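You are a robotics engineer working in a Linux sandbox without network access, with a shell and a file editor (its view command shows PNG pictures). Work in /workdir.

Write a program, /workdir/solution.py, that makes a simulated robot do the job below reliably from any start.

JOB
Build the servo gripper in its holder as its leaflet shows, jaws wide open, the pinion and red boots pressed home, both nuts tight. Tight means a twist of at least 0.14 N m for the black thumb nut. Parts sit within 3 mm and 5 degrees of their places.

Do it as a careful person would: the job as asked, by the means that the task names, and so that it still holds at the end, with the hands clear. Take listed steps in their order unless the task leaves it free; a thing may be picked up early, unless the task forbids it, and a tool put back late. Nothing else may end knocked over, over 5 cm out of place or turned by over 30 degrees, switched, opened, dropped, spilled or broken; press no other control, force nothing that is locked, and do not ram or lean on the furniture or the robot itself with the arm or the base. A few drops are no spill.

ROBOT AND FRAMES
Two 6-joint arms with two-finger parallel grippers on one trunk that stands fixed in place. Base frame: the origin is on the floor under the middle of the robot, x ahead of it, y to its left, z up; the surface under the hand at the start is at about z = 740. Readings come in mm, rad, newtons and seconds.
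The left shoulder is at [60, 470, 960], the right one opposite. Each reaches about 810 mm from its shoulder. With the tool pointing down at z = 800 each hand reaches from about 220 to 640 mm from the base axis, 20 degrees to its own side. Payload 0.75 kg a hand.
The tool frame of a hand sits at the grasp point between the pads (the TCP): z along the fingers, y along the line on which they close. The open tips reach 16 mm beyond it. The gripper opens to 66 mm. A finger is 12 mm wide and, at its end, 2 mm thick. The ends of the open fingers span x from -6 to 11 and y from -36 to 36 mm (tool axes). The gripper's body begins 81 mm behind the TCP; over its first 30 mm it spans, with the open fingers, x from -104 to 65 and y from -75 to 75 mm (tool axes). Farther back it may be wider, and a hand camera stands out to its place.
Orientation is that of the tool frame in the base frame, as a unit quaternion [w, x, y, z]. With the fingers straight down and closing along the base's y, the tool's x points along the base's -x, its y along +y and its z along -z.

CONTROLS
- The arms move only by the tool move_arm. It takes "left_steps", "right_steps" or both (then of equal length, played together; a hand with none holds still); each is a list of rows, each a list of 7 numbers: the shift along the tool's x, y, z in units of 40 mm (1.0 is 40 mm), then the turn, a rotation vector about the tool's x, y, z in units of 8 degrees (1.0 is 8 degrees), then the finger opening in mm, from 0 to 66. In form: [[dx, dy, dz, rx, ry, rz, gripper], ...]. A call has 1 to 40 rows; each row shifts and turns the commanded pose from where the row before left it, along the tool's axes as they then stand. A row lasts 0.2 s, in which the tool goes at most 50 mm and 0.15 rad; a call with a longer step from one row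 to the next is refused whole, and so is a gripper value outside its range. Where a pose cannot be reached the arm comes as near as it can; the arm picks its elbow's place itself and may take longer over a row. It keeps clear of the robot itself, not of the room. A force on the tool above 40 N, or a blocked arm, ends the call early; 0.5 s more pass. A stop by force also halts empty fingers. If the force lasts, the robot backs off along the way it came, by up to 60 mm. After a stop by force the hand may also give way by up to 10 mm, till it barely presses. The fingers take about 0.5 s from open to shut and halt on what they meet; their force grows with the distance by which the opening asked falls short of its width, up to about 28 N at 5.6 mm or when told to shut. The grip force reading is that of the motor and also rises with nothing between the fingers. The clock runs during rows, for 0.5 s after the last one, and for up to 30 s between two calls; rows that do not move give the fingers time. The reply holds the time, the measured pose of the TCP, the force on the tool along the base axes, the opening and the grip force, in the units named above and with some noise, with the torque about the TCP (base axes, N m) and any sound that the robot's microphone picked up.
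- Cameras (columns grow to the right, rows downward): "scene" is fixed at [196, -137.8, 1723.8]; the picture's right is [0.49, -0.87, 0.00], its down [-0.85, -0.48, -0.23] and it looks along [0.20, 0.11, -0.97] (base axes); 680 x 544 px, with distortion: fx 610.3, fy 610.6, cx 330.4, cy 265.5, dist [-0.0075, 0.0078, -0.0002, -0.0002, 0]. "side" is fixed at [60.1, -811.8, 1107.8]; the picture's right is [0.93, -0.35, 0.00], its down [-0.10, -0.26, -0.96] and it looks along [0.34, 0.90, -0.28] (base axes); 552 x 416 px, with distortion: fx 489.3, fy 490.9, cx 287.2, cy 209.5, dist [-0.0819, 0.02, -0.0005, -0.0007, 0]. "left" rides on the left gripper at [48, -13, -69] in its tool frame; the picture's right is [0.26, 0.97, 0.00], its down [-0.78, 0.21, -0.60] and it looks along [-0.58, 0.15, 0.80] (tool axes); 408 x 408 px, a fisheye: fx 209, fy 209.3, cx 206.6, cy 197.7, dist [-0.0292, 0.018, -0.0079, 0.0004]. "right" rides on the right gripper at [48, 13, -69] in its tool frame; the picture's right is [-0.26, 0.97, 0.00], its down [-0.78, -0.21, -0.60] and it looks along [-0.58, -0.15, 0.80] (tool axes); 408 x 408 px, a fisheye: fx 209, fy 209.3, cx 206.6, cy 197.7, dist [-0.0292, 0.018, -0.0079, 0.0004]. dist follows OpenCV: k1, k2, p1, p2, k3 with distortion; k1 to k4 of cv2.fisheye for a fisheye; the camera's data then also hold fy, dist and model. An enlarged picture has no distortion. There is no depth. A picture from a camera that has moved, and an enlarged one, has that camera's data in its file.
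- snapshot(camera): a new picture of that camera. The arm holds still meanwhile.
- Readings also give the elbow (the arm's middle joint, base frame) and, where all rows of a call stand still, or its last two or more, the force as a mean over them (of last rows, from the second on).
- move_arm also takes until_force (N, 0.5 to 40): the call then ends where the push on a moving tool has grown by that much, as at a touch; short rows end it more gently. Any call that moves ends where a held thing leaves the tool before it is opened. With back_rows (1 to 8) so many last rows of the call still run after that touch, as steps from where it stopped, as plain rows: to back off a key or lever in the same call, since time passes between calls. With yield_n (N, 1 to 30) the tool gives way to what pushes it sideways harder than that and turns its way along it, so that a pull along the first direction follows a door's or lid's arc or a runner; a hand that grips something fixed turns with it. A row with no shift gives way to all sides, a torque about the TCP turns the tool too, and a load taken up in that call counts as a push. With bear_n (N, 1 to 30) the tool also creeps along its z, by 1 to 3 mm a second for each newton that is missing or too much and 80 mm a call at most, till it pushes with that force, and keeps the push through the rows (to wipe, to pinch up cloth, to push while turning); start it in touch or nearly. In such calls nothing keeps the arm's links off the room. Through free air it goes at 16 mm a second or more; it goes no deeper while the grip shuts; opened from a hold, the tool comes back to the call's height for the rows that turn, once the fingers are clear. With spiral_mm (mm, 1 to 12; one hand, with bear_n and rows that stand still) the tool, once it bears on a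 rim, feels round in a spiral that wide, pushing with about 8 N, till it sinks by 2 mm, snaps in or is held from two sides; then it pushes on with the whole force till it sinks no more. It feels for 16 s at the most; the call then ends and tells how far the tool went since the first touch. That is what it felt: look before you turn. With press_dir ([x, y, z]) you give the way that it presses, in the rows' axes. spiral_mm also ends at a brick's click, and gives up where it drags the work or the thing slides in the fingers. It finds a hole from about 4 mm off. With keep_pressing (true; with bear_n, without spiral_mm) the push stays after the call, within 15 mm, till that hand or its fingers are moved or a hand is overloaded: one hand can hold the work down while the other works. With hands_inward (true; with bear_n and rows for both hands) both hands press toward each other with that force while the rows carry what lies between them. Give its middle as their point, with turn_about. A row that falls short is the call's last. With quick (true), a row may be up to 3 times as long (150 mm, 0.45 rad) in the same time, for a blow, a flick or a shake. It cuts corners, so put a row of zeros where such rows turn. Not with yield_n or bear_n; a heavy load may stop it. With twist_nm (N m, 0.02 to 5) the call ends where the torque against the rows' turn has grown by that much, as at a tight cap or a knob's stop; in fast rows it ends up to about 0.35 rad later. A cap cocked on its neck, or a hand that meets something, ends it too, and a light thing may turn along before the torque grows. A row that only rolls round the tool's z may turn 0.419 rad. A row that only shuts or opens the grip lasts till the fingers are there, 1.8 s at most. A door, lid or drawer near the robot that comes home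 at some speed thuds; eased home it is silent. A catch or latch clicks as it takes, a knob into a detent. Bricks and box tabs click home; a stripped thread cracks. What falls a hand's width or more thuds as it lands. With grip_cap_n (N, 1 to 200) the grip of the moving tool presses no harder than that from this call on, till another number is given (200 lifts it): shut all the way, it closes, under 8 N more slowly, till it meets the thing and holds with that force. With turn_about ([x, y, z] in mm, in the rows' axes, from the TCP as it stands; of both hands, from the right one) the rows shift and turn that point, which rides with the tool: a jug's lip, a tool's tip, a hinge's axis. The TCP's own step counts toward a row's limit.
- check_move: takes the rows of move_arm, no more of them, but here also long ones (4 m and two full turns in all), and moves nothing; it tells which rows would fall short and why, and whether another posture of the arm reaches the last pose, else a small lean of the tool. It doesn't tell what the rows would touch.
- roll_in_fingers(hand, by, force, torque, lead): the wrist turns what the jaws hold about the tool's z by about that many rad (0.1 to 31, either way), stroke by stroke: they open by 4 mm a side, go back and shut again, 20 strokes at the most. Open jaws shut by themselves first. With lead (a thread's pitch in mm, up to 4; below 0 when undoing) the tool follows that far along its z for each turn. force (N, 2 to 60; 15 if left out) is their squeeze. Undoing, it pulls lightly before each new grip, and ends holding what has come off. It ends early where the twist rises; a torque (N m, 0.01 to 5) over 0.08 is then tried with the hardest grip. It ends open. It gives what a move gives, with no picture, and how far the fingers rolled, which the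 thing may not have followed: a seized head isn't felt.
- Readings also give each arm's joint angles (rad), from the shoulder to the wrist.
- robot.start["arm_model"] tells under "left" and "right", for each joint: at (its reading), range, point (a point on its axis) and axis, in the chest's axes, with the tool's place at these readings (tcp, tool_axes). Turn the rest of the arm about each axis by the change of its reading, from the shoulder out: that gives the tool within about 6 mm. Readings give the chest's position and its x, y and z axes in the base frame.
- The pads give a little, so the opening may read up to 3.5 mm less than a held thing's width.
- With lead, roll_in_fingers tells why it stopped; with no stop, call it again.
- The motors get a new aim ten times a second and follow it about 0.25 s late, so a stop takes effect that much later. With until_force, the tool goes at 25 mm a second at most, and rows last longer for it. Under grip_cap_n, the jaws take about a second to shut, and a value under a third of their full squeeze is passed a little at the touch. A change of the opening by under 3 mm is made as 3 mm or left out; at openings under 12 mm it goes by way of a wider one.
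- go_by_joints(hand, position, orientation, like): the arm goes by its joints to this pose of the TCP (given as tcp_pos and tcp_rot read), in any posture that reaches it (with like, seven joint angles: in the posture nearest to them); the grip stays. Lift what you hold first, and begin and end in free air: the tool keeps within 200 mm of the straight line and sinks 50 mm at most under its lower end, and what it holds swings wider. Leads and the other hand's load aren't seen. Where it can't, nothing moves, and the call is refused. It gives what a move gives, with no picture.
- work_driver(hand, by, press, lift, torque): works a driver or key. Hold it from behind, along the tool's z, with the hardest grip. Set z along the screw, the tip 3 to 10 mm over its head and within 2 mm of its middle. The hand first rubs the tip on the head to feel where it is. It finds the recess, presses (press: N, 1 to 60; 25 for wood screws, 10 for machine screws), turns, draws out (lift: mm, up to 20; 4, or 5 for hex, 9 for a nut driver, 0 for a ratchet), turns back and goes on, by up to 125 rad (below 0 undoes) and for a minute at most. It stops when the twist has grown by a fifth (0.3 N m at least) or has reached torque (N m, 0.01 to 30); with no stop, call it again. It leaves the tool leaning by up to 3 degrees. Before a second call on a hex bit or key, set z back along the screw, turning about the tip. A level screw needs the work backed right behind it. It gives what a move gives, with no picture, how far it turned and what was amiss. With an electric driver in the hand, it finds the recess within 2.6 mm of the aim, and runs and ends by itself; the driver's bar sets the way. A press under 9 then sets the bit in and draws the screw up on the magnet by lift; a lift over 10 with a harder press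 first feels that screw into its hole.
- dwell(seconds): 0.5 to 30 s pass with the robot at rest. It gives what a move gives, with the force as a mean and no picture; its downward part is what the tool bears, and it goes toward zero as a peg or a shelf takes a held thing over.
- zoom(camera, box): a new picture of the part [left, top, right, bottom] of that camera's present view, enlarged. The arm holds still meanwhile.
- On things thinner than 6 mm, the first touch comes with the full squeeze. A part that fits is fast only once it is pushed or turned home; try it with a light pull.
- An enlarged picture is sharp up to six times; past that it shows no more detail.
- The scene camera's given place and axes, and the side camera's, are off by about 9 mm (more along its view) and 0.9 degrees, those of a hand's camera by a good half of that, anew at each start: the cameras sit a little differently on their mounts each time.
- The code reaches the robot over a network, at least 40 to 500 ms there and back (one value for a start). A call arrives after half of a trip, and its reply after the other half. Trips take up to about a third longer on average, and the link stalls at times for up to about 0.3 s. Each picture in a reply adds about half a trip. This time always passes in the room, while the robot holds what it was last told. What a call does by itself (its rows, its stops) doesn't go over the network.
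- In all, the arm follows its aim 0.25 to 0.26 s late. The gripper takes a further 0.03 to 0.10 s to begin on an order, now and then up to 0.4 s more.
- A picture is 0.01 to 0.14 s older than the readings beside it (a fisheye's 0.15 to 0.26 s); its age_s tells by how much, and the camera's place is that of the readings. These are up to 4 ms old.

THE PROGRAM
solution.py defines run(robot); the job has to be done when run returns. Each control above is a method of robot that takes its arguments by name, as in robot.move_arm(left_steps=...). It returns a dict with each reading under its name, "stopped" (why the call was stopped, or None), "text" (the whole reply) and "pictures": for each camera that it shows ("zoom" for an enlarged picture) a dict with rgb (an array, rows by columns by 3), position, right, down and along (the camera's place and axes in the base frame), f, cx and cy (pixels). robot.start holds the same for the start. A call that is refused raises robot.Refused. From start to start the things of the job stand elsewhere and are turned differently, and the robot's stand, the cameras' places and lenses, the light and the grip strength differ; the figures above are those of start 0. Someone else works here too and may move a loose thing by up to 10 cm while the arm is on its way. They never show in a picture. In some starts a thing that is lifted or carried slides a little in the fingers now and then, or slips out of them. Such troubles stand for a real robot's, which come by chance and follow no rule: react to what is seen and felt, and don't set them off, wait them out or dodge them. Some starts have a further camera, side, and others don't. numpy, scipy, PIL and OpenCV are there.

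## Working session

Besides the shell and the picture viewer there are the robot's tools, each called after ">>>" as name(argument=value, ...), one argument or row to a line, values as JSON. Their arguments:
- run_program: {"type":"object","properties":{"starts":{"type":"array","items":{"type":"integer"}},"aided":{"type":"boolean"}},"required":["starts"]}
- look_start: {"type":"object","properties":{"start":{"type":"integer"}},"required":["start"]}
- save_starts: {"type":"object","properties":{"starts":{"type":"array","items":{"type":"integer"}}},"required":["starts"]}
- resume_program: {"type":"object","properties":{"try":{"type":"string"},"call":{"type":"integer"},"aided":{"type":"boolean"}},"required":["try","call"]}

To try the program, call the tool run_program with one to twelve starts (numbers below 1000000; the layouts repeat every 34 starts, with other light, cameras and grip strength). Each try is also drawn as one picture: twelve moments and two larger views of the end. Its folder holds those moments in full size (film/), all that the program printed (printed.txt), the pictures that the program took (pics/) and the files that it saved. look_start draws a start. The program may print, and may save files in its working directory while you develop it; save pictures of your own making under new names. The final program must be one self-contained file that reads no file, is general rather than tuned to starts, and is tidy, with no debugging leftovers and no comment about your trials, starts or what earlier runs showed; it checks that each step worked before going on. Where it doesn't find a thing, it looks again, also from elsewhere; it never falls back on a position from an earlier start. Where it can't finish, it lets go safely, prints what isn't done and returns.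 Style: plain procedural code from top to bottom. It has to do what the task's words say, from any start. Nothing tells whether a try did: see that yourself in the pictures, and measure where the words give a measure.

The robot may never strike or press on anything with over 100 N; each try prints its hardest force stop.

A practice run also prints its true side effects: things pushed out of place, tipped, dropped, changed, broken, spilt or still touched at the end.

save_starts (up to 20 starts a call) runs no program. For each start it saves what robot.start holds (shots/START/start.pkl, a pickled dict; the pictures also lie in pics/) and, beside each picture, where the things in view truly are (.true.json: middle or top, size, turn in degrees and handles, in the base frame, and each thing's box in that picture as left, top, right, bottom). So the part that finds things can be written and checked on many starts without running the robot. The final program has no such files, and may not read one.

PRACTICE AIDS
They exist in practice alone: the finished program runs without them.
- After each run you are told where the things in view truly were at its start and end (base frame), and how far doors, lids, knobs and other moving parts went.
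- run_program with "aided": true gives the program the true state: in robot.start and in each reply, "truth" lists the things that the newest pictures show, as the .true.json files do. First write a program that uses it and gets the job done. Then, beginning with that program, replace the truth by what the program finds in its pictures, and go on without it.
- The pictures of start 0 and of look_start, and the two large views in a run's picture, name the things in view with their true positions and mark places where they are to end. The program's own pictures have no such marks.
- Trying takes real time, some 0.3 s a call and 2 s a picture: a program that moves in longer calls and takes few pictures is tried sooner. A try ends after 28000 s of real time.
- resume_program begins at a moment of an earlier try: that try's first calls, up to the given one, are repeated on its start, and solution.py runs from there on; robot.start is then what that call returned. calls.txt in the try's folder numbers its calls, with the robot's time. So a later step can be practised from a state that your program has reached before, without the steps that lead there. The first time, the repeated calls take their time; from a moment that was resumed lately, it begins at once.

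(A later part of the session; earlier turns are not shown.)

>>> run_program(
  starts=[508,509,520,521,522,523,524,525,526,527,528,529],
  aided=false,
)

```text
start 508: the program ran to its end; ended at 1552 s after 966 calls; force stops 0; side effects: none; picture: runs/057_start508/film.png
truly, at the start (base frame, mm): gripper servo middle [332.0, 89.0, 761.0], turned 83.0 degrees; guide plate middle [533.0, 206.0, 746.0], turned -176.0 degrees; gripper cover middle [456.0, -41.0, 744.0], turned 81.0 degrees; rack jaw middle [547.0, -17.0, 765.0], turned 138.0 degrees; rack jaw middle [365.0, 233.0, 765.0], turned -77.0 degrees; pinion middle [451.0, 217.0, 752.0], turned 9.0 degrees; finger boot middle [558.0, 125.0, 749.0], turned 111.0 degrees; black thumb nut middle [278.0, -29.0, 748.0], turned 25.0 degrees; finger boot middle [565.0, -97.0, 749.0], turned -145.0 degrees; black thumb nut middle [247.0, 98.0, 748.0], turned 101.0 degrees; battery middle [328.0, -175.0, 747.0], turned -86.0 degrees; yellow gear motor middle [405.0, -175.0, 751.0], turned -90.0 degrees; battery middle [286.0, -175.0, 747.0], turned -93.0 degrees; rover wheel middle [406.0, -255.0, 771.0], turned 0.0 degrees; gripper housing middle [485.0, 95.0, 778.0], turned -90.0 degrees; bumper middle [303.0, -285.0, 749.0], turned -96.0 degrees
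truly, at the end (base frame, mm): gripper servo middle [485.0, 84.0, 769.0], turned -90.0 degrees; guide plate middle [485.0, 95.0, 792.0], turned -90.0 degrees; gripper cover middle [484.0, 95.0, 802.0], turned 90.0 degrees; rack jaw middle [479.0, 110.0, 814.0], turned 90.0 degrees; rack jaw middle [492.0, 80.0, 814.0], turned -90.0 degrees; pinion middle [485.0, 94.0, 798.0], turned -105.0 degrees; finger boot middle [486.0, 55.0, 831.0], turned 90.0 degrees; black thumb nut middle [518.0, 95.0, 814.0], turned 40.0 degrees; finger boot middle [485.0, 135.0, 831.0], turned 90.0 degrees; black thumb nut middle [452.0, 95.0, 814.0], turned 175.0 degrees; spacer sleeve middle [310.0, -470.0, 754.0], turned 90.0 degrees; spacer sleeve middle [316.0, -420.0, 754.0], turned 90.0 degrees; spacer sleeve middle [310.0, -370.0, 754.0], turned 90.0 degrees; rover chassis middle [480.0, -420.0, 780.0], turned -90.0 degrees; bumper middle [303.0, -285.0, 749.0], turned -96.0 degrees; rover wheel middle [406.0, -255.0, 771.0], turned 0.0 degrees
The gripper is built.

start 509: the program ran to its end; ended at 2028 s after 840 calls; force stops 0; side effects: none; picture: runs/057_start509/film.png
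truly, at the start (base frame, mm): gripper servo middle [472.0, 202.0, 761.0], turned 50.0 degrees; guide plate middle [611.0, 182.0, 746.0], turned -75.0 degrees; gripper cover middle [399.0, 174.0, 744.0], turned 180.0 degrees; rack jaw middle [403.0, 45.0, 765.0], turned -10.0 degrees; rack jaw middle [467.0, -103.0, 765.0], turned -119.0 degrees; pinion middle [384.0, -80.0, 752.0], turned -108.0 degrees; finger boot middle [595.0, -109.0, 749.0], turned 179.0 degrees; black thumb nut middle [634.0, 34.0, 748.0], turned 121.0 degrees; finger boot middle [340.0, 37.0, 749.0], turned -104.0 degrees; black thumb nut middle [382.0, -37.0, 748.0], turned -179.0 degrees; battery middle [336.0, -225.0, 747.0], turned -93.0 degrees; battery middle [378.0, -225.0, 747.0], turned -86.0 degrees; yellow gear motor middle [455.0, -225.0, 751.0], turned -90.0 degrees; gripper housing middle [535.0, 45.0, 778.0], turned -90.0 degrees; rover wheel middle [456.0, -305.0, 771.0], turned 0.0 degrees; bumper middle [353.0, -335.0, 749.0], turned -96.0 degrees
truly, at the end (base frame, mm): gripper servo middle [535.0, 35.0, 769.0], turned -90.0 degrees; guide plate middle [535.0, 45.0, 792.0], turned -89.0 degrees; gripper cover middle [399.0, 174.0, 744.0], turned 180.0 degrees; rack jaw middle [541.0, 30.0, 814.0], turned -89.0 degrees; rack jaw middle [534.0, 60.0, 822.0], turned 91.0 degrees; pinion middle [535.0, 45.0, 798.0], turned -91.0 degrees; finger boot middle [595.0, -109.0, 749.0], turned 179.0 degrees; black thumb nut middle [321.0, -16.0, 748.0], turned 77.0 degrees; finger boot middle [340.0, 37.0, 749.0], turned -104.0 degrees; black thumb nut middle [382.0, -37.0, 748.0], turned -179.0 degrees; spacer sleeve middle [366.0, -470.0, 754.0], turned 90.0 degrees;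 spacer sleeve middle [360.0, -520.0, 754.0], turned 90.0 degrees; spacer sleeve middle [360.0, -420.0, 754.0], turned 90.0 degrees; bumper middle [353.0, -335.0, 749.0], turned -96.0 degrees; rover wheel middle [456.0, -305.0, 771.0], turned 0.0 degrees; rover chassis middle [530.0, -470.0, 780.0], turned -90.0 degrees
not built in: rack, cover, nut, nut, boot, boot

start 520: the program ran to its end; ended at 1738 s after 1036 calls; force stops 0; side effects: none; picture: runs/057_start520/film.png
truly, at the start (base frame, mm): gripper servo middle [537.0, -135.0, 761.0], turned 142.0 degrees; guide plate middle [469.0, 179.0, 746.0], turned -165.0 degrees; gripper cover middle [595.0, 35.0, 744.0], turned -166.0 degrees; rack jaw middle [346.0, 99.0, 765.0], turned 89.0 degrees; rack jaw middle [309.0, -38.0, 765.0], turned 118.0 degrees; pinion middle [283.0, 96.0, 752.0], turned 136.0 degrees; finger boot middle [304.0, 192.0, 749.0], turned 72.0 degrees; black thumb nut middle [575.0, 193.0, 748.0], turned 1.0 degrees; finger boot middle [509.0, -50.0, 749.0], turned 96.0 degrees; black thumb nut middle [597.0, -42.0, 748.0], turned -75.0 degrees; battery middle [328.0, -225.0, 747.0], turned -86.0 degrees; battery middle [286.0, -225.0, 747.0], turned -93.0 degrees; yellow gear motor middle [405.0, -225.0, 751.0], turned -90.0 degrees; rover wheel middle [406.0, -305.0, 771.0], turned 0.0 degrees; gripper housing middle [485.0, 45.0, 778.0], turned -90.0 degrees; bumper middle [303.0, -335.0, 749.0], turned -96.0 degrees
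truly, at the end (base frame, mm): gripper servo middle [485.0, 35.0, 769.0], turned -90.0 degrees; guide plate middle [485.0, 46.0, 792.0], turned -90.0 degrees; gripper cover middle [484.0, 45.0, 802.0], turned -90.0 degrees; rack jaw middle [491.0, 31.0, 814.0], turned -90.0 degrees; rack jaw middle [479.0, 61.0, 814.0], turned 90.0 degrees; pinion middle [485.0, 45.0, 798.0], turned -180.0 degrees; finger boot middle [485.0, 86.0, 831.0], turned 90.0 degrees; black thumb nut middle [518.0, 45.0, 814.0], turned -64.0 degrees; finger boot middle [485.0, 6.0, 831.0], turned -90.0 degrees; black thumb nut middle [452.0, 45.0, 814.0], turned -98.0 degrees; spacer sleeve middle [316.0, -470.0, 754.0], turned 90.0 degrees; spacer sleeve middle [310.0, -520.0, 754.0], turned 90.0 degrees; spacer sleeve middle [310.0, -420.0, 754.0], turned 90.0 degrees; bumper middle [303.0, -335.0, 749.0], turned -96.0 degrees; rover chassis middle [480.0, -470.0, 780.0], turned -90.0 degrees; rover wheel middle [406.0, -305.0, 771.0], turned 0.0 degrees
The gripper is built.

start 521: the program ran to its end; ended at 1272 s after 817 calls; force stops 0; side effects: none; picture: runs/057_start521/film.png
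truly, at the start (base frame, mm): gripper servo middle [588.0, 18.0, 761.0], turned -37.0 degrees; guide plate middle [525.0, 187.0, 746.0], turned -88.0 degrees; gripper cover middle [407.0, -147.0, 744.0], turned -165.0 degrees; rack jaw middle [359.0, 139.0, 765.0], turned 172.0 degrees; rack jaw middle [318.0, 67.0, 765.0], turned -32.0 degrees; pinion middle [488.0, -68.0, 752.0], turned 6.0 degrees; finger boot middle [265.0, -53.0, 749.0], turned 171.0 degrees; black thumb nut middle [352.0, 5.0, 748.0], turned 51.0 degrees; finger boot middle [590.0, 100.0, 749.0], turned -159.0 degrees; black thumb nut middle [338.0, -88.0, 748.0], turned -105.0 degrees; gripper housing middle [485.0, 45.0, 778.0], turned -90.0 degrees; battery middle [286.0, -225.0, 747.0], turned -93.0 degrees; battery middle [328.0, -225.0, 747.0], turned -86.0 degrees; yellow gear motor middle [405.0, -225.0, 751.0], turned -90.0 degrees; rover wheel middle [406.0, -305.0, 771.0], turned 0.0 degrees; bumper middle [303.0, -335.0, 749.0], turned -96.0 degrees
truly, at the end (base frame, mm): gripper servo middle [485.0, 35.0, 769.0], turned -89.0 degrees; guide plate middle [485.0, 45.0, 792.0], turned -90.0 degrees; gripper cover middle [484.0, 45.0, 802.0], turned -90.0 degrees; rack jaw middle [491.0, 30.0, 814.0], turned -89.0 degrees; rack jaw middle [479.0, 59.0, 814.0], turned 90.0 degrees; pinion middle [485.0, 45.0, 798.0], turned 60.0 degrees; finger boot middle [485.0, 5.0, 831.0], turned -89.0 degrees; black thumb nut middle [518.0, 45.0, 814.0], turned -31.0 degrees; finger boot middle [485.0, 84.0, 831.0], turned 91.0 degrees; black thumb nut middle [452.0, 45.0, 814.0], turned -12.0 degrees; spacer sleeve middle [316.0, -470.0, 754.0], turned 90.0 degrees; spacer sleeve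 middle [310.0, -520.0, 754.0], turned 90.0 degrees; spacer sleeve middle [310.0, -420.0, 754.0], turned 90.0 degrees; bumper middle [303.0, -335.0, 749.0], turned -96.0 degrees; rover chassis middle [480.0, -470.0, 780.0], turned -90.0 degrees; rover wheel middle [406.0, -305.0, 771.0], turned 0.0 degrees
The gripper is built.

start 522: the program ran to its end; ended at 1279 s after 883 calls; force stops 0; side effects: none; picture: runs/057_start522/film.png
truly, at the start (base frame, mm): gripper servo middle [301.0, -257.0, 761.0], turned 148.0 degrees; guide plate middle [557.0, 80.0, 746.0], turned 78.0 degrees; gripper cover middle [529.0, -166.0, 744.0], turned -78.0 degrees; rack jaw middle [331.0, -4.0, 765.0], turned -84.0 degrees; rack jaw middle [452.0, 85.0, 765.0], turned 73.0 degrees; pinion middle [506.0, -251.0, 752.0], turned 106.0 degrees; finger boot middle [571.0, -255.0, 749.0], turned -108.0 degrees; black thumb nut middle [569.0, -37.0, 748.0], turned -123.0 degrees; finger boot middle [375.0, -113.0, 749.0], turned 109.0 degrees; black thumb nut middle [397.0, -43.0, 748.0], turned -88.0 degrees; gripper housing middle [485.0, -55.0, 778.0], turned -90.0 degrees; battery middle [328.0, -325.0, 747.0], turned -86.0 degrees; battery middle [286.0, -325.0, 747.0], turned -93.0 degrees; yellow gear motor middle [405.0, -325.0, 751.0], turned -90.0 degrees; rover wheel middle [406.0, -405.0, 771.0], turned 0.0 degrees; bumper middle [303.0, -435.0, 749.0], turned -96.0 degrees
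truly, at the end (base frame, mm): gripper servo middle [485.0, -65.0, 769.0], turned -90.0 degrees; guide plate middle [485.0, -54.0, 792.0], turned 90.0 degrees; gripper cover middle [484.0, -55.0, 802.0], turned -90.0 degrees; rack jaw middle [491.0, -70.0, 814.0], turned -90.0 degrees; rack jaw middle [479.0, -40.0, 814.0], turned 90.0 degrees; pinion middle [485.0, -55.0, 798.0], turned 120.0 degrees; finger boot middle [485.0, -15.0, 831.0], turned 90.0 degrees; black thumb nut middle [452.0, -54.0, 814.0], turned 70.0 degrees; finger boot middle [485.0, -95.0, 831.0], turned -90.0 degrees; black thumb nut middle [518.0, -54.0, 814.0], turned -48.0 degrees; bumper middle [303.0, -435.0, 749.0], turned -96.0 degrees; spacer sleeve middle [310.0, -520.0, 754.0], turned 90.0 degrees; rover wheel middle [406.0, -405.0, 771.0], turned 0.0 degrees; spacer sleeve middle [316.0, -570.0, 754.0], turned 90.0 degrees; spacer sleeve middle [310.0, -620.0, 754.0], turned 90.0 degrees; battery middle [286.0, -325.0, 747.0], turned -93.0 degrees
The gripper is built.

start 523: the program ran to its end; ended at 1229 s after 803 calls; force stops 0; side effects: none; picture: runs/057_start523/film.png
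truly, at the start (base frame, mm): gripper servo middle [335.0, -252.0, 761.0], turned -72.0 degrees; guide plate middle [449.0, 81.0, 746.0], turned -98.0 degrees; gripper cover middle [569.0, -225.0, 744.0], turned -67.0 degrees; rack jaw middle [550.0, 50.0, 765.0], turned 174.0 degrees; rack jaw middle [291.0, 48.0, 765.0], turned 8.0 degrees; pinion middle [333.0, -69.0, 752.0], turned -17.0 degrees; finger boot middle [343.0, -139.0, 749.0], turned 179.0 degrees; black thumb nut middle [591.0, -104.0, 748.0], turned -140.0 degrees; finger boot middle [287.0, -47.0, 749.0], turned 153.0 degrees; black thumb nut middle [458.0, -268.0, 748.0], turned -179.0 degrees; rover wheel middle [406.0, -405.0, 771.0], turned 0.0 degrees; yellow gear motor middle [405.0, -325.0, 751.0], turned -90.0 degrees; battery middle [328.0, -325.0, 747.0], turned -86.0 degrees; gripper housing middle [485.0, -55.0, 778.0], turned -90.0 degrees; controller deck middle [546.0, -346.0, 750.0], turned -93.0 degrees; bumper middle [303.0, -435.0, 749.0], turned -96.0 degrees
truly, at the end (base frame, mm): gripper servo middle [485.0, -64.0, 769.0], turned -90.0 degrees; guide plate middle [486.0, -55.0, 792.0], turned -90.0 degrees; gripper cover middle [485.0, -55.0, 802.0], turned -90.0 degrees; rack jaw middle [479.0, -40.0, 814.0], turned 90.0 degrees; rack jaw middle [492.0, -69.0, 814.0], turned -90.0 degrees; pinion middle [486.0, -54.0, 798.0], turned -31.0 degrees; finger boot middle [485.0, -15.0, 831.0], turned -90.0 degrees; black thumb nut middle [452.0, -55.0, 814.0], turned 132.0 degrees; finger boot middle [486.0, -94.0, 831.0], turned -90.0 degrees; black thumb nut middle [518.0, -55.0, 814.0], turned -135.0 degrees; bumper middle [303.0, -435.0, 749.0], turned -96.0 degrees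; spacer sleeve middle [310.0, -520.0, 754.0], turned 90.0 degrees; rover wheel middle [406.0, -405.0, 771.0], turned 0.0 degrees; spacer sleeve middle [316.0, -570.0, 754.0], turned 90.0 degrees; spacer sleeve middle [310.0, -620.0, 754.0], turned 90.0 degrees; battery middle [286.0, -325.0, 747.0], turned -93.0 degrees
The gripper is built.

start 524: the program ran to its end; ended at 1307 s after 833 calls; force stops 0; side effects: none; picture: runs/057_start524/film.png
truly, at the start (base frame, mm): gripper servo middle [360.0, 112.0, 761.0], turned 131.0 degrees; guide plate middle [572.0, 237.0, 746.0], turned -72.0 degrees; gripper cover middle [314.0, -43.0, 744.0], turned -63.0 degrees; rack jaw middle [386.0, 211.0, 765.0], turned 66.0 degrees; rack jaw middle [309.0, 242.0, 765.0], turned -157.0 degrees; pinion middle [593.0, -17.0, 752.0], turned -53.0 degrees; finger boot middle [276.0, 82.0, 749.0], turned 151.0 degrees; black thumb nut middle [403.0, -60.0, 748.0], turned -95.0 degrees; finger boot middle [529.0, -28.0, 749.0], turned 174.0 degrees; black thumb nut middle [304.0, 183.0, 748.0], turned -126.0 degrees; battery middle [328.0, -175.0, 747.0], turned -86.0 degrees; battery middle [286.0, -175.0, 747.0], turned -93.0 degrees; yellow gear motor middle [405.0, -175.0, 751.0], turned -90.0 degrees; rover wheel middle [406.0, -255.0, 771.0], turned 0.0 degrees; gripper housing middle [485.0, 95.0, 778.0], turned -90.0 degrees; bumper middle [303.0, -285.0, 749.0], turned -96.0 degrees
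truly, at the end (base frame, mm): gripper servo middle [485.0, 86.0, 769.0], turned -90.0 degrees; guide plate middle [485.0, 96.0, 792.0], turned -90.0 degrees; gripper cover middle [484.0, 96.0, 802.0], turned 90.0 degrees; rack jaw middle [491.0, 81.0, 814.0], turned -90.0 degrees; rack jaw middle [479.0, 111.0, 814.0], turned 90.0 degrees; pinion middle [485.0, 96.0, 798.0], turned -15.0 degrees; finger boot middle [485.0, 56.0, 831.0], turned 90.0 degrees; black thumb nut middle [452.0, 96.0, 814.0], turned -37.0 degrees; finger boot middle [484.0, 136.0, 831.0], turned 90.0 degrees; black thumb nut middle [518.0, 96.0, 814.0], turned 110.0 degrees; spacer sleeve middle [310.0, -470.0, 754.0], turned 90.0 degrees; spacer sleeve middle [316.0, -420.0, 754.0], turned 90.0 degrees; spacer sleeve middle [310.0, -370.0, 754.0], turned 90.0 degrees; rover chassis middle [480.0, -420.0, 780.0], turned -90.0 degrees; bumper middle [303.0, -285.0, 749.0], turned -96.0 degrees; rover wheel middle [406.0, -255.0, 771.0], turned 0.0 degrees
The gripper is built.

start 525: the program ran to its end; ended at 1424 s after 831 calls; force stops 0; side effects: none; picture: runs/057_start525/film.png
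truly, at the start (base frame, mm): gripper servo middle [574.0, 47.0, 761.0], turned 17.0 degrees; guide plate middle [364.0, 0.0, 746.0], turned -96.0 degrees; gripper cover middle [428.0, -169.0, 744.0], turned -107.0 degrees; rack jaw middle [563.0, -176.0, 765.0], turned 53.0 degrees; rack jaw middle [300.0, -114.0, 765.0], turned -112.0 degrees; pinion middle [300.0, -201.0, 752.0], turned 34.0 degrees; finger boot middle [392.0, -239.0, 749.0], turned -21.0 degrees; black thumb nut middle [320.0, 114.0, 748.0], turned 141.0 degrees; finger boot middle [442.0, -270.0, 749.0], turned -92.0 degrees; black thumb nut middle [608.0, 100.0, 748.0], turned -99.0 degrees; gripper housing middle [485.0, -55.0, 778.0], turned -90.0 degrees; rover wheel middle [406.0, -405.0, 771.0], turned 0.0 degrees; yellow gear motor middle [405.0, -325.0, 751.0], turned -90.0 degrees; battery middle [328.0, -325.0, 747.0], turned -86.0 degrees; battery middle [286.0, -325.0, 747.0], turned -93.0 degrees; bumper middle [303.0, -435.0, 749.0], turned -96.0 degrees
truly, at the end (base frame, mm): gripper servo middle [485.0, -65.0, 769.0], turned -91.0 degrees; guide plate middle [486.0, -55.0, 792.0], turned -90.0 degrees; gripper cover middle [485.0, -55.0, 802.0], turned -90.0 degrees; rack jaw middle [479.0, -40.0, 814.0], turned 90.0 degrees; rack jaw middle [492.0, -69.0, 814.0], turned -90.0 degrees; pinion middle [485.0, -55.0, 798.0], turned -46.0 degrees; finger boot middle [486.0, -94.0, 831.0], turned -89.0 degrees; black thumb nut middle [518.0, -55.0, 814.0], turned 58.0 degrees; finger boot middle [485.0, -15.0, 831.0], turned -90.0 degrees; black thumb nut middle [452.0, -55.0, 814.0], turned -115.0 degrees; spacer sleeve middle [310.0, -520.0, 754.0], turned 90.0 degrees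; bumper middle [303.0, -435.0, 749.0], turned -96.0 degrees; rover wheel middle [406.0, -405.0, 771.0], turned 0.0 degrees; spacer sleeve middle [316.0, -570.0, 754.0], turned 90.0 degrees; spacer sleeve middle [310.0, -620.0, 754.0], turned 90.0 degrees; battery middle [286.0, -325.0, 747.0], turned -93.0 degrees
The gripper is built.

start 526: the program ran to its end; ended at 1339 s after 919 calls; force stops 0; side effects: none; picture: runs/057_start526/film.png
truly, at the start (base frame, mm): gripper servo middle [423.0, -5.0, 761.0], turned 169.0 degrees; guide plate middle [350.0, -172.0, 746.0], turned 14.0 degrees; gripper cover middle [543.0, -205.0, 744.0], turned 175.0 degrees; rack jaw middle [333.0, 43.0, 765.0], turned -29.0 degrees; rack jaw middle [461.0, -191.0, 765.0], turned 167.0 degrees; pinion middle [647.0, -167.0, 752.0], turned -160.0 degrees; finger boot middle [609.0, -259.0, 749.0], turned -62.0 degrees; black thumb nut middle [465.0, 54.0, 748.0], turned 105.0 degrees; finger boot middle [390.0, -86.0, 749.0], turned 79.0 degrees; black thumb nut middle [559.0, 98.0, 748.0], turned -64.0 degrees; gripper housing middle [535.0, -55.0, 778.0], turned -90.0 degrees; battery middle [336.0, -325.0, 747.0], turned -93.0 degrees; battery middle [378.0, -325.0, 747.0], turned -86.0 degrees; yellow gear motor middle [455.0, -325.0, 751.0], turned -90.0 degrees; rover wheel middle [456.0, -405.0, 771.0], turned 0.0 degrees; bumper middle [353.0, -435.0, 749.0], turned -96.0 degrees
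truly, at the end (base frame, mm): gripper servo middle [535.0, -65.0, 769.0], turned -90.0 degrees; guide plate middle [536.0, -55.0, 792.0], turned -90.0 degrees; gripper cover middle [535.0, -55.0, 802.0], turned 90.0 degrees; rack jaw middle [529.0, -40.0, 814.0], turned 90.0 degrees; rack jaw middle [541.0, -70.0, 814.0], turned -90.0 degrees; pinion middle [535.0, -55.0, 798.0], turned -150.0 degrees; finger boot middle [535.0, -15.0, 831.0], turned -89.0 degrees; black thumb nut middle [568.0, -55.0, 814.0], turned 93.0 degrees; finger boot middle [536.0, -95.0, 833.0], turned -90.0 degrees; black thumb nut middle [502.0, -55.0, 814.0], turned -121.0 degrees; bumper middle [353.0, -435.0, 749.0], turned -96.0 degrees; spacer sleeve middle [360.0, -520.0, 754.0], turned 90.0 degrees; spacer sleeve middle [366.0, -570.0, 754.0], turned 90.0 degrees; rover wheel middle [456.0, -405.0, 771.0], turned 0.0 degrees; battery middle [336.0, -325.0, 747.0], turned -93.0 degrees; spacer sleeve middle [360.0, -620.0, 754.0], turned 90.0 degrees
The gripper is built.

start 527: the program ran to its end; ended at 1267 s after 866 calls; force stops 0; side effects: none; picture: runs/057_start527/film.png
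truly, at the start (base frame, mm): gripper servo middle [504.0, -93.0, 761.0], turned -35.0 degrees; guide plate middle [279.0, 49.0, 746.0], turned 179.0 degrees; gripper cover middle [419.0, 200.0, 744.0], turned 73.0 degrees; rack jaw middle [577.0, 39.0, 765.0], turned 83.0 degrees; rack jaw middle [385.0, 110.0, 765.0], turned -69.0 degrees; pinion middle [346.0, -39.0, 752.0], turned -55.0 degrees; finger boot middle [496.0, 147.0, 749.0], turned -116.0 degrees; black thumb nut middle [603.0, -91.0, 748.0], turned -37.0 degrees; finger boot middle [429.0, -136.0, 749.0], turned 83.0 degrees; black thumb nut middle [437.0, -72.0, 748.0], turned -37.0 degrees; battery middle [328.0, -225.0, 747.0], turned -86.0 degrees; battery middle [286.0, -225.0, 747.0], turned -93.0 degrees; yellow gear motor middle [405.0, -225.0, 751.0], turned -90.0 degrees; rover wheel middle [406.0, -305.0, 771.0], turned 0.0 degrees; gripper housing middle [485.0, 45.0, 778.0], turned -90.0 degrees; bumper middle [303.0, -335.0, 749.0], turned -96.0 degrees
truly, at the end (base frame, mm): gripper servo middle [485.0, 35.0, 769.0], turned -90.0 degrees; guide plate middle [485.0, 45.0, 792.0], turned -90.0 degrees; gripper cover middle [484.0, 45.0, 802.0], turned 90.0 degrees; rack jaw middle [479.0, 60.0, 814.0], turned 90.0 degrees; rack jaw middle [491.0, 30.0, 814.0], turned -90.0 degrees; pinion middle [485.0, 45.0, 798.0], turned -136.0 degrees; finger boot middle [485.0, 5.0, 831.0], turned 90.0 degrees; black thumb nut middle [452.0, 45.0, 814.0], turned -33.0 degrees; finger boot middle [485.0, 85.0, 831.0], turned 90.0 degrees; black thumb nut middle [518.0, 45.0, 814.0], turned -131.0 degrees; spacer sleeve middle [316.0, -470.0, 754.0], turned 90.0 degrees; spacer sleeve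 middle [310.0, -420.0, 754.0], turned 90.0 degrees; spacer sleeve middle [310.0, -520.0, 754.0], turned 90.0 degrees; bumper middle [303.0, -335.0, 749.0], turned -96.0 degrees; rover chassis middle [480.0, -470.0, 780.0], turned -90.0 degrees; rover wheel middle [406.0, -305.0, 771.0], turned 0.0 degrees
The gripper is built.

start 528: the program ran to its end; ended at 1502 s after 1025 calls; force stops 0; side effects: none; picture: runs/057_start528/film.png
truly, at the start (base frame, mm): gripper servo middle [439.0, -246.0, 761.0], turned -2.0 degrees; guide plate middle [591.0, 90.0, 746.0], turned -94.0 degrees; gripper cover middle [372.0, 21.0, 744.0], turned -107.0 degrees; rack jaw middle [419.0, -53.0, 765.0], turned 171.0 degrees; rack jaw middle [320.0, -149.0, 765.0], turned 64.0 degrees; pinion middle [400.0, -174.0, 752.0], turned 126.0 degrees; finger boot middle [564.0, -190.0, 749.0], turned 145.0 degrees; black thumb nut middle [336.0, 83.0, 748.0], turned 121.0 degrees; finger boot middle [317.0, -214.0, 749.0], turned -28.0 degrees; black thumb nut middle [621.0, -239.0, 748.0], turned 163.0 degrees; battery middle [378.0, -325.0, 747.0], turned -86.0 degrees; battery middle [336.0, -325.0, 747.0], turned -93.0 degrees; yellow gear motor middle [455.0, -325.0, 751.0], turned -90.0 degrees; rover wheel middle [456.0, -405.0, 771.0], turned 0.0 degrees; gripper housing middle [535.0, -55.0, 778.0], turned -90.0 degrees; bumper middle [353.0, -435.0, 749.0], turned -96.0 degrees
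truly, at the end (base frame, mm): gripper servo middle [535.0, -65.0, 769.0], turned -90.0 degrees; guide plate middle [536.0, -55.0, 792.0], turned -90.0 degrees; gripper cover middle [535.0, -55.0, 802.0], turned -90.0 degrees; rack jaw middle [541.0, -70.0, 814.0], turned -90.0 degrees; rack jaw middle [529.0, -41.0, 814.0], turned 90.0 degrees; pinion middle [535.0, -55.0, 798.0], turned 17.0 degrees; finger boot middle [535.0, -16.0, 831.0], turned -90.0 degrees; black thumb nut middle [568.0, -55.0, 814.0], turned 45.0 degrees; finger boot middle [535.0, -95.0, 831.0], turned -90.0 degrees; black thumb nut middle [502.0, -55.0, 814.0], turned -67.0 degrees; bumper middle [353.0, -435.0, 749.0], turned -96.0 degrees; spacer sleeve middle [360.0, -520.0, 754.0], turned 90.0 degrees; spacer sleeve middle [366.0, -570.0, 754.0], turned 90.0 degrees; rover wheel middle [456.0, -405.0, 771.0], turned 0.0 degrees; battery middle [336.0, -325.0, 747.0], turned -93.0 degrees; spacer sleeve middle [360.0, -620.0, 754.0], turned 90.0 degrees
The gripper is built.

start 529: the program ran to its end; ended at 2463 s after 1509 calls; force stops 0; side effects: none; picture: runs/057_start529/film.png
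truly, at the start (base frame, mm): gripper servo middle [426.0, -51.0, 761.0], turned -155.0 degrees; guide plate middle [653.0, 136.0, 746.0], turned -76.0 degrees; gripper cover middle [514.0, -184.0, 744.0], turned -46.0 degrees; rack jaw middle [492.0, 122.0, 765.0], turned -114.0 degrees; rack jaw middle [433.0, 118.0, 765.0], turned -98.0 degrees; pinion middle [681.0, -106.0, 752.0], turned -152.0 degrees; finger boot middle [570.0, -105.0, 749.0], turned -153.0 degrees; black thumb nut middle [390.0, 11.0, 748.0], turned -119.0 degrees; finger boot middle [388.0, -183.0, 749.0], turned 49.0 degrees; black thumb nut middle [378.0, 163.0, 748.0], turned 36.0 degrees; battery middle [386.0, -275.0, 747.0], turned -93.0 degrees; gripper housing middle [585.0, -5.0, 778.0], turned -90.0 degrees; battery middle [428.0, -275.0, 747.0], turned -86.0 degrees; yellow gear motor middle [505.0, -275.0, 751.0], turned -90.0 degrees; bumper middle [403.0, -385.0, 749.0], turned -96.0 degrees; rover wheel middle [506.0, -355.0, 771.0], turned 0.0 degrees
truly, at the end (base frame, mm): gripper servo middle [585.0, -15.0, 769.0], turned -90.0 degrees; guide plate middle [585.0, -5.0, 792.0], turned -90.0 degrees; gripper cover middle [584.0, -5.0, 802.0], turned 90.0 degrees; rack jaw middle [579.0, 10.0, 814.0], turned 90.0 degrees; rack jaw middle [591.0, -19.0, 814.0], turned -90.0 degrees; pinion middle [585.0, -5.0, 798.0], turned -121.0 degrees; finger boot middle [585.0, 35.0, 831.0], turned 90.0 degrees; black thumb nut middle [618.0, -5.0, 814.0], turned 154.0 degrees; finger boot middle [585.0, -44.0, 831.0], turned -90.0 degrees; black thumb nut middle [552.0, -5.0, 814.0], turned -10.0 degrees; spacer sleeve middle [410.0, -470.0, 754.0], turned 90.0 degrees;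 spacer sleeve middle [416.0, -520.0, 754.0], turned 90.0 degrees; bumper middle [403.0, -385.0, 749.0], turned -96.0 degrees; spacer sleeve middle [410.0, -570.0, 754.0], turned 90.0 degrees; rover wheel middle [506.0, -355.0, 771.0], turned 0.0 degrees; battery middle [386.0, -275.0, 747.0], turned -93.0 degrees
The gripper is built.
```

```bash
cd /workdir; grep -n "def push_home" -B3 -A75 src/k_steps.py; grep -n -i -E "snap|click" runs/057_start526/calls.txt | head -20 | cut -c1-250; ls runs/057_start526 runs/057_start526/pics | head -20; cat t101.py zm.py
```

```text
317-    return min(choices[:40], key=lambda choice: choice[0] + crowding_cost(work, bodies, own, pose @ choice[2], 0))[1:]
318-
319-
320:def push_home(work, part):
321-    """Press a part that stands in its seat home with the shut fingertips, where it is highest. Tells whether it is.
322-
323-    They come down slowly, since a tap can make a push fit catch before it is all the way down.
324-    """
325-    kind = part["kind"]
326-    point = max(PRESS_POINTS[kind], key=lambda point: apply(from_six(part["off"]), point)[2] - 0.01 * abs(point[1]))
327-    arm, in_part = pressing_hand(work, part, point)
328-    make_room(work, arm)
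329-    travel(work, arm, lifted(holder_pose(work) @ part["seat"] @ in_part, 38), 0)
330-    off = look_at_seated(work, arm["hand"], part)
331-    off = np.zeros(6) if off is None else off
332-    tool = holder_pose(work) @ part["seat"] @ shift(off[0], 0, 0) @ in_part
333-    height, work["heard"] = max(apply(from_six(off), point)[2] - point[2], 0), "snap" if part["snapped"] else ""
334-    sink(work, arm, tool, (height + 14,))
335-    sink(work, arm, tool, (height + 5,), pace=2.0)
336-    arm["bound"] = True
337-    sink(work, arm, tool, np.arange(height, -3, -3), pace=0.8)
338-    press_till_snap(work, arm, tool, TIP, PRESS_FORCES[kind], 20)
339-    height = -miss(work, arm, tool)[0][2]
340-    peek(work, "pushed")  #D
341-    ease_off(work, arm)
342-    arm["bound"] = False
343-    housing_touched(work)
344-    glide(work, arm, within_reach(arm, lifted(tool, 35)), 8.0)
345-    note("pushed", height, repr(work["heard"]), truth(kind))  #D
346-    part["snapped"] = "snap" in work["heard"]
347-    if kind != "plate" and height > -3:
348-        return height < (3.0 if part["snapped"] else 0.8)
349-    part["off"] = confirm_seated(work, arm, part)
350-    if not is_seated(kind, part["off"]):
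351-        lose(part)
352-    return kind == "plate" and lies_flat(part["off"])
353-
354-
355-def open_jaw(work, part):
356-    """Take a jaw by its post or its boot and slide it wide open."""
357-    holds, seated = holds_for(work, part), holder_pose(work) @ part["seat"]
358-    costs = hold_costs(work, part, seated, APPROACH_GAP - 1, ("build",)) + [grasp["cost"] for _, grasp in holds]
359-    if costs.min() == np.inf:
360-        return
361-    arm, grasp = holds[np.argmin(costs)]
362-    pose = best_hold(work, arm, part["kind"], seated, grasp, obstacles(work, but=part), APPROACH_GAP - 1)[1]
363-    in_seat = inverse(seated) @ pose @ grasp["pose"]
364-    make_room(work, arm)
365-    travel(work, arm, lifted(pose @ grasp["pose"], LOOK_HEIGHT), min(grasp["width"] + 2 * APPROACH_GAP, WIDE_OPEN))
366-    look_at_housing(work, arm["hand"])
367-    jaw_place(work, arm["hand"], part["seat"])
368-    if settle(work, arm, holder_pose(work) @ part["seat"] @ in_seat, (24, 14, 5, 0)):
369-        arm["bound"] = True
370-        grip(work, arm, part["kind"])
371-        push_outward(work, arm, holder_pose(work) @ wide_open(part["seat"]) @ in_seat, part["seat"])
372-        housing_touched(work)
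373-    let_go(work, arm, grasp["width"])
374-
375-
376-def keep_open(work, part):
377-    """See to it that a jaw is wide open. Tells whether it is."""
378-    for tries_left in (2, 1, 0):
379-        place = find_jaw(work, part["seat"])
380-        note("jaw", place, truth("rack"), truth("holder"))  #D
381-        if place is None:
382-            lose(part)
383-            return False
384-        if place > JAW_OPEN - (0.8 if tries_left == 2 else 1.5):
385-            return True
386-        if tries_left:
387-            open_jaw(work, part)
388-    return False
runs/057_start526:
calls.txt
film
film.png
pics
printed.txt
solution.py

runs/057_start526/pics:
000_left.json
000_left.png
000_right.json
000_right.png
000_scene.json
000_scene.png
000_side.json
000_side.png
004_zoom.json
004_zoom.png
005_zoom.json
import pickle,sys,numpy as np
np.set_printoptions(precision=2,suppress=True,linewidth=200)
C=pickle.load(open(f'runs/{sys.argv[1]}/rec.pkl','rb'))
for i,(n,kw,r) in enumerate(C):
    if int(sys.argv[2])<=i<=int(sys.argv[3]):
        if n!='move_arm': print(i,n,kw); continue
        h='left' if 'left_steps' in kw else 'right'
        rows=np.array(kw[h+'_steps'])
        print(i,h,len(rows),'sum shift',(rows[:,:3].sum(0)*40),'turn',rows[:,3:6].sum(0)*8,'grip',rows[-1,6],{k:v for k,v in kw.items() if 'steps' not in k})
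        print('    t',r['time'],'pos',r[h+'_tcp_pos'],'F',r[h+'_wrist_force'],'T',r[h+'_torque'],'open',r[h+'_opening'],'q',r[h+'_joint angles'],r['stopped'],r.get('heard'))
        print('    ',[(t['name'][:8],t['centre'],t['yaw'],t['tilt']) for t in r.get('truth',[]) if any(k in t['name'] for k in sys.argv[4:])])
import glob,sys,cv2,numpy as np
from mont import mont
run,a,b=sys.argv[1],int(sys.argv[2]),int(sys.argv[3]); step=int(sys.argv[4]) if len(sys.argv)>4 else 1
Z=sorted(glob.glob(f'runs/{run}/pics/*_zoom.png'),key=lambda f:int(f.split('/')[-1].split('_')[0]))
zc=[c for c in (l.split() for l in open(f'runs/{run}/calls.txt')) if c[3]=='zoom']
ims=[]
for f,c in list(zip(Z,zc)):
    if a<=int(c[0])<=b:
        im=cv2.imread(f); im=(255*(im/255)**.7).astype(np.uint8); s=250/max(im.shape[:2]); im=cv2.resize(im,None,fx=s,fy=s,interpolation=cv2.INTER_AREA)
        cv2.putText(im,'%s %ss'%(c[0],c[1]),(3,14),0,.5,(0,255,255),1); ims.append(im)
mont(ims[::step],6,'v/a.png')
```

View /workdir/runs/057_start526/film.png

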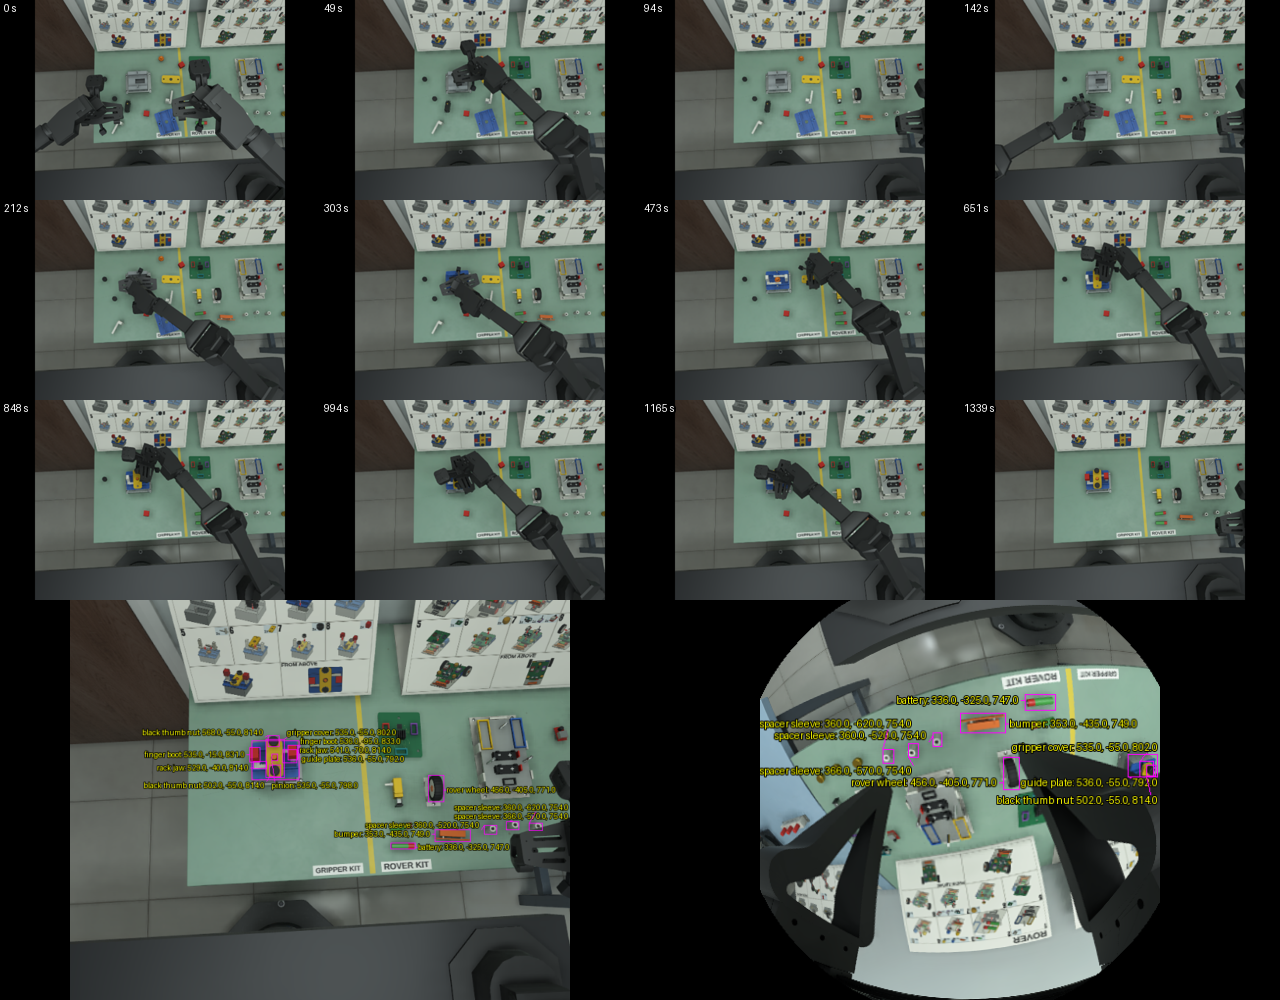

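```bash
cd /workdir && grep -n "def press_till_snap" -B2 -A28 src/k_steps.py; grep -n "PRESS_FORCES\b\|PRESS_POINTS =" src/*.py | head; sed -n 245,316p src/k_steps.py; tail -135 runs/057_start526/calls.txt | cut -c1-150 | awk '{printf "%s | ", $0; if (NR%3==0) print ""}' | cut -c1-260
```

```text
257-
258-
259:def press_till_snap(work, arm, home, point, forces, least):
260-    """Press harder and harder till a snap has been heard, and with so many newtons at least.
261-
262-    It ends early where the point sinks past its place at the tool's home pose, and so has nothing under it.
263-    """
264-    for newtons in forces:
265-        if newtons > least and "snap" in work["heard"] or miss(work, arm, home, point)[0][2] > 7:
266-            break
267-        if press_down(work, arm, newtons, point):
268-            break
269-        note("pressed", newtons, apply(inverse(holder_pose(work)) @ true_tool(work, arm), point).round(1), arm["force"], repr(work["heard"]))  #D
270-
271-
272-def push_outward(work, arm, tool, seat):
273-    """Slide the jaw that the fingers hold against its end stop. The tool's pose is that for a jaw at JAW_OPEN."""
274-    for beyond in (1.5, 3.5):
275-        nudge(work, arm, shift(holder_pose(work)[:3, 0] * np.sign(seat[0, 3]) * beyond) @ tool)
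276-        note("opened out", apply(inverse(holder_pose(work)), -miss(work, arm, tool)[0] + holder_pose(work)[:3, 3]).round(1), arm["force"].round())  #D
277-
278-
279-def wide_open(seat):
280-    """The seat of a rack or a boot with its jaw wide open."""
281-    return shift(np.sign(seat[0, 3]) * JAW_OPEN - seat[0, 3], 0, 0) @ seat
282-
283-
284-def build_in(work, arm, seat):
285-    """Put the held part into its seat and let go of it. If it does not go in, the hand keeps it."""
286-    part = arm["holds"]
287-    kind, seat = part["kind"], bring_over(work, arm, seat)
src/k_steps.py:27:PRESS_POINTS = {kind: [(0, 0, SHAPES[kind]["high"][2])] for kind in ("pinion", "boot")}
src/k_steps.py:29:PRESS_FORCES = {kind: (10, 15, 20, 24, 28, 31) for kind in PRESS_POINTS} | {"plate": (8, 12)}
src/k_steps.py:338:    press_till_snap(work, arm, tool, TIP, PRESS_FORCES[kind], 20)
        elif entered:
            entered = slide_down(work, arm, seat) < STANDS_HIGH[kind]
        if entered and kind == "boot":
            look_again(work, arm, seat, 0.6, 1.5)
            entered = is_seated(kind, seat_miss(work, arm, seat))
            note("on the post", entered, six(from_six(seat_miss(work, arm, seat))), truth("boot"))  #D
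        if entered:
            return True
        draw_out(work, arm, seat)
        if not look_again(work, arm, seat, 1.0, 3):
            break
    return False


def press_till_snap(work, arm, home, point, forces, least):
    """Press harder and harder till a snap has been heard, and with so many newtons at least.

    It ends early where the point sinks past its place at the tool's home pose, and so has nothing under it.
    """
    for newtons in forces:
        if newtons > least and "snap" in work["heard"] or miss(work, arm, home, point)[0][2] > 7:
            break
        if press_down(work, arm, newtons, point):
            break
        note("pressed", newtons, apply(inverse(holder_pose(work)) @ true_tool(work, arm), point).round(1), arm["force"], repr(work["heard"]))  #D


def push_outward(work, arm, tool, seat):
    """Slide the jaw that the fingers hold against its end stop. The tool's pose is that for a jaw at JAW_OPEN."""
    for beyond in (1.5, 3.5):
        nudge(work, arm, shift(holder_pose(work)[:3, 0] * np.sign(seat[0, 3]) * beyond) @ tool)
        note("opened out", apply(inverse(holder_pose(work)), -miss(work, arm, tool)[0] + holder_pose(work)[:3, 3]).round(1), arm["force"].round())  #D


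def wide_open(seat):
    """The seat of a rack or a boot with its jaw wide open."""
    return shift(np.sign(seat[0, 3]) * JAW_OPEN - seat[0, 3], 0, 0) @ seat


def build_in(work, arm, seat):
    """Put the held part into its seat and let go of it. If it does not go in, the hand keeps it."""
    part = arm["holds"]
    kind, seat = part["kind"], bring_over(work, arm, seat)
    work["heard"] = ""
    if seat is None or not lower_in(work, arm, seat @ shift(-1.2 * (kind == "rack"), 0, 0)):
        return
    if kind in ("pinion", "boot"):
        forces = (8, 12, 16) if kind == "pinion" else (7,)
        press_till_snap(work, arm, over_seat(work, arm, seat, 0), arm["in hand"][:3, 3], forces, 16)
        ease_off(work, arm)
    if kind in ("rack", "boot"):
        seat = wide_open(seat)
        push_outward(work, arm, over_seat(work, arm, seat, seat_miss(work, arm, seat)[2] - 1), seat)
    if kind == "nut":
        start_thread(work, arm, seat)
    let_go(work, arm, max(arm["width"], arm["grasp"]["width"] - 1))
    part.update(state="built", seat=seat, pose=holder_pose(work) @ seat, snapped="snap" in work["heard"])
    peek(work, "let go")  #D
    part["off"] = confirm_seated(work, arm, part)
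    part["home"] = lies_flat(part["off"]) if kind == "plate" else part["snapped"] and kind == "pinion"
    if not is_seated(kind, part["off"]):
        lose(part)


def pressing_hand(work, part, point):
    """The arm that best presses on a point of a built part, and its tool's pose in the part's frame."""
    pose = holder_pose(work) @ part["seat"]
    own, bodies = (SHAPES[part["kind"]], lifted(pose, -2)), obstacles(work, but=part)
    grasps = grasps_in(shift(point), [(0, 0, 0, heading, 0, 0) for heading in range(0, 360, 20)], np.arange(0, 51, 10))
    choices = [(posture_cost(arm, pose @ grasp["pose"]) + 3 * grasp["cost"], arm, grasp["pose"])
               for arm in work["arms"].values() for grasp in grasps]
    choices.sort(key=lambda choice: choice[0])
785 1182.5 s move_arm | 786 1183.9 s move_arm | 787 1184.9 s move_arm | 
788 1186.2 s move_arm | 789 1187.4 s move_arm | 790 1188.7 s move_arm | 
791 1189.5 s move_arm | 792 1190.5 s move_arm | 793 1191.2 s move_arm | 
794 1192.2 s move_arm | 795 1193.9 s move_arm | 796 1194.0 s zoom | 
797 1194.3 s zoom | 798 1198.5 s move_arm | 799 1198.5 s zoom | 
800 1198.8 s zoom | 801 1199.1 s zoom | 802 1199.4 s zoom | 
803 1207.8 s move_arm | 804 1207.8 s zoom | 805 1208.2 s zoom | 
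806 1209.6 s move_arm | 807 1210.8 s move_arm | 808 1211.7 s move_arm | 
809 1212.7 s move_arm | 810 1212.7 s zoom | 811 1214.9 s move_arm | 
812 1215.8 s move_arm | 813 1217.6 s move_arm | 814 1217.7 s zoom | 
815 1219.6 s move_arm | 816 1226.0 s move_arm | 817 1226.0 s zoom | 
818 1226.3 s zoom | 819 1226.6 s zoom | 820 1227.6 s move_arm | 
821 1227.6 s zoom | 822 1227.9 s zoom | 823 1229.1 s move_arm | 
824 1230.4 s move_arm | 825 1231.4 s move_arm | 826 1236.8 s move_arm | 
827 1236.8 s zoom | 828 1237.0 s zoom | 829 1238.2 s move_arm | 
830 1239.0 s move_arm | 831 1239.0 s zoom | 832 1239.4 s zoom | 
833 1240.8 s move_arm | 834 1241.7 s move_arm | 835 1242.7 s move_arm | 
836 1243.4 s move_arm | 837 1244.4 s move_arm | 838 1245.3 s move_arm | 
839 1246.3 s move_arm | 840 1248.1 s move_arm | 841 1248.1 s zoom | 
842 1248.4 s zoom | 843 1253.9 s move_arm | 844 1254.0 s zoom | 
845 1254.4 s zoom | 846 1256.3 s move_arm | 847 1258.3 s move_arm | 
848 1259.8 s move_arm | 849 1261.0 s move_arm | 850 1262.1 s move_arm | 
851 1263.3 s move_arm | 852 1264.3 s move_arm | 853 1266.0 s move_arm | 
854 1269.8 s move_arm | 855 1269.8 s zoom | 856 1270.2 s zoom | 
857 1270.7 s zoom | 858 1271.0 s zoom | 859 1271.4 s zoom | 
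860 1271.7 s zoom | 861 1278.1 s move_arm | 862 1278.2 s zoom | 
863 1279.4 s move_arm | 864 1280.5 s move_arm | 865 1281.5 s move_arm | 
866 1282.3 s move_arm | 867 1282.4 s zoom | 868 1285.1 s move_arm | 
869 1286.0 s move_arm | 870 1287.8 s move_arm | 871 1287.8 s zoom | 
872 1290.0 s move_arm | 873 1294.3 s move_arm | 874 1294.4 s zoom | 
875 1294.6 s zoom | 876 1294.9 s zoom | 877 1296.1 s move_arm | 
878 1296.2 s zoom | 879 1296.4 s zoom | 880 1297.5 s move_arm | 
881 1298.7 s move_arm | 882 1299.9 s move_arm | 883 1300.8 s move_arm | 
884 1300.8 s zoom | 885 1301.0 s zoom | 886 1302.2 s move_arm | 
887 1303.1 s move_arm | 888 1303.2 s zoom | 889 1303.4 s zoom | 
890 1304.7 s move_arm | 891 1305.7 s move_arm | 892 1306.5 s move_arm | 
893 1307.3 s move_arm | 894 1308.2 s move_arm | 895 1309.2 s move_arm | 
896 1310.1 s move_arm | 897 1311.9 s move_arm | 898 1312.0 s zoom | 
899 1312.2 s zoom | 900 1313.4 s move_arm | 901 1319.3 s move_arm | 
902 1319.3 s zoom | 903 1319.6 s zoom | 904 1321.4 s move_arm | 
905 1323.4 s move_arm | 906 1325.2 s move_arm | 907 1326.7 s move_arm | 
908 1327.9 s move_arm | 909 1329.1 s move_arm | 910 1330.3 s move_arm | 
911 1331.4 s move_arm | 912 1333.2 s move_arm | 913 1337.4 s move_arm | 
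914 1337.4 s zoom | 915 1337.7 s zoom | 916 1338.1 s zoom | 
917 1338.4 s zoom | 918 1338.8 s zoom | 919 1339.1 s zoom | 
```

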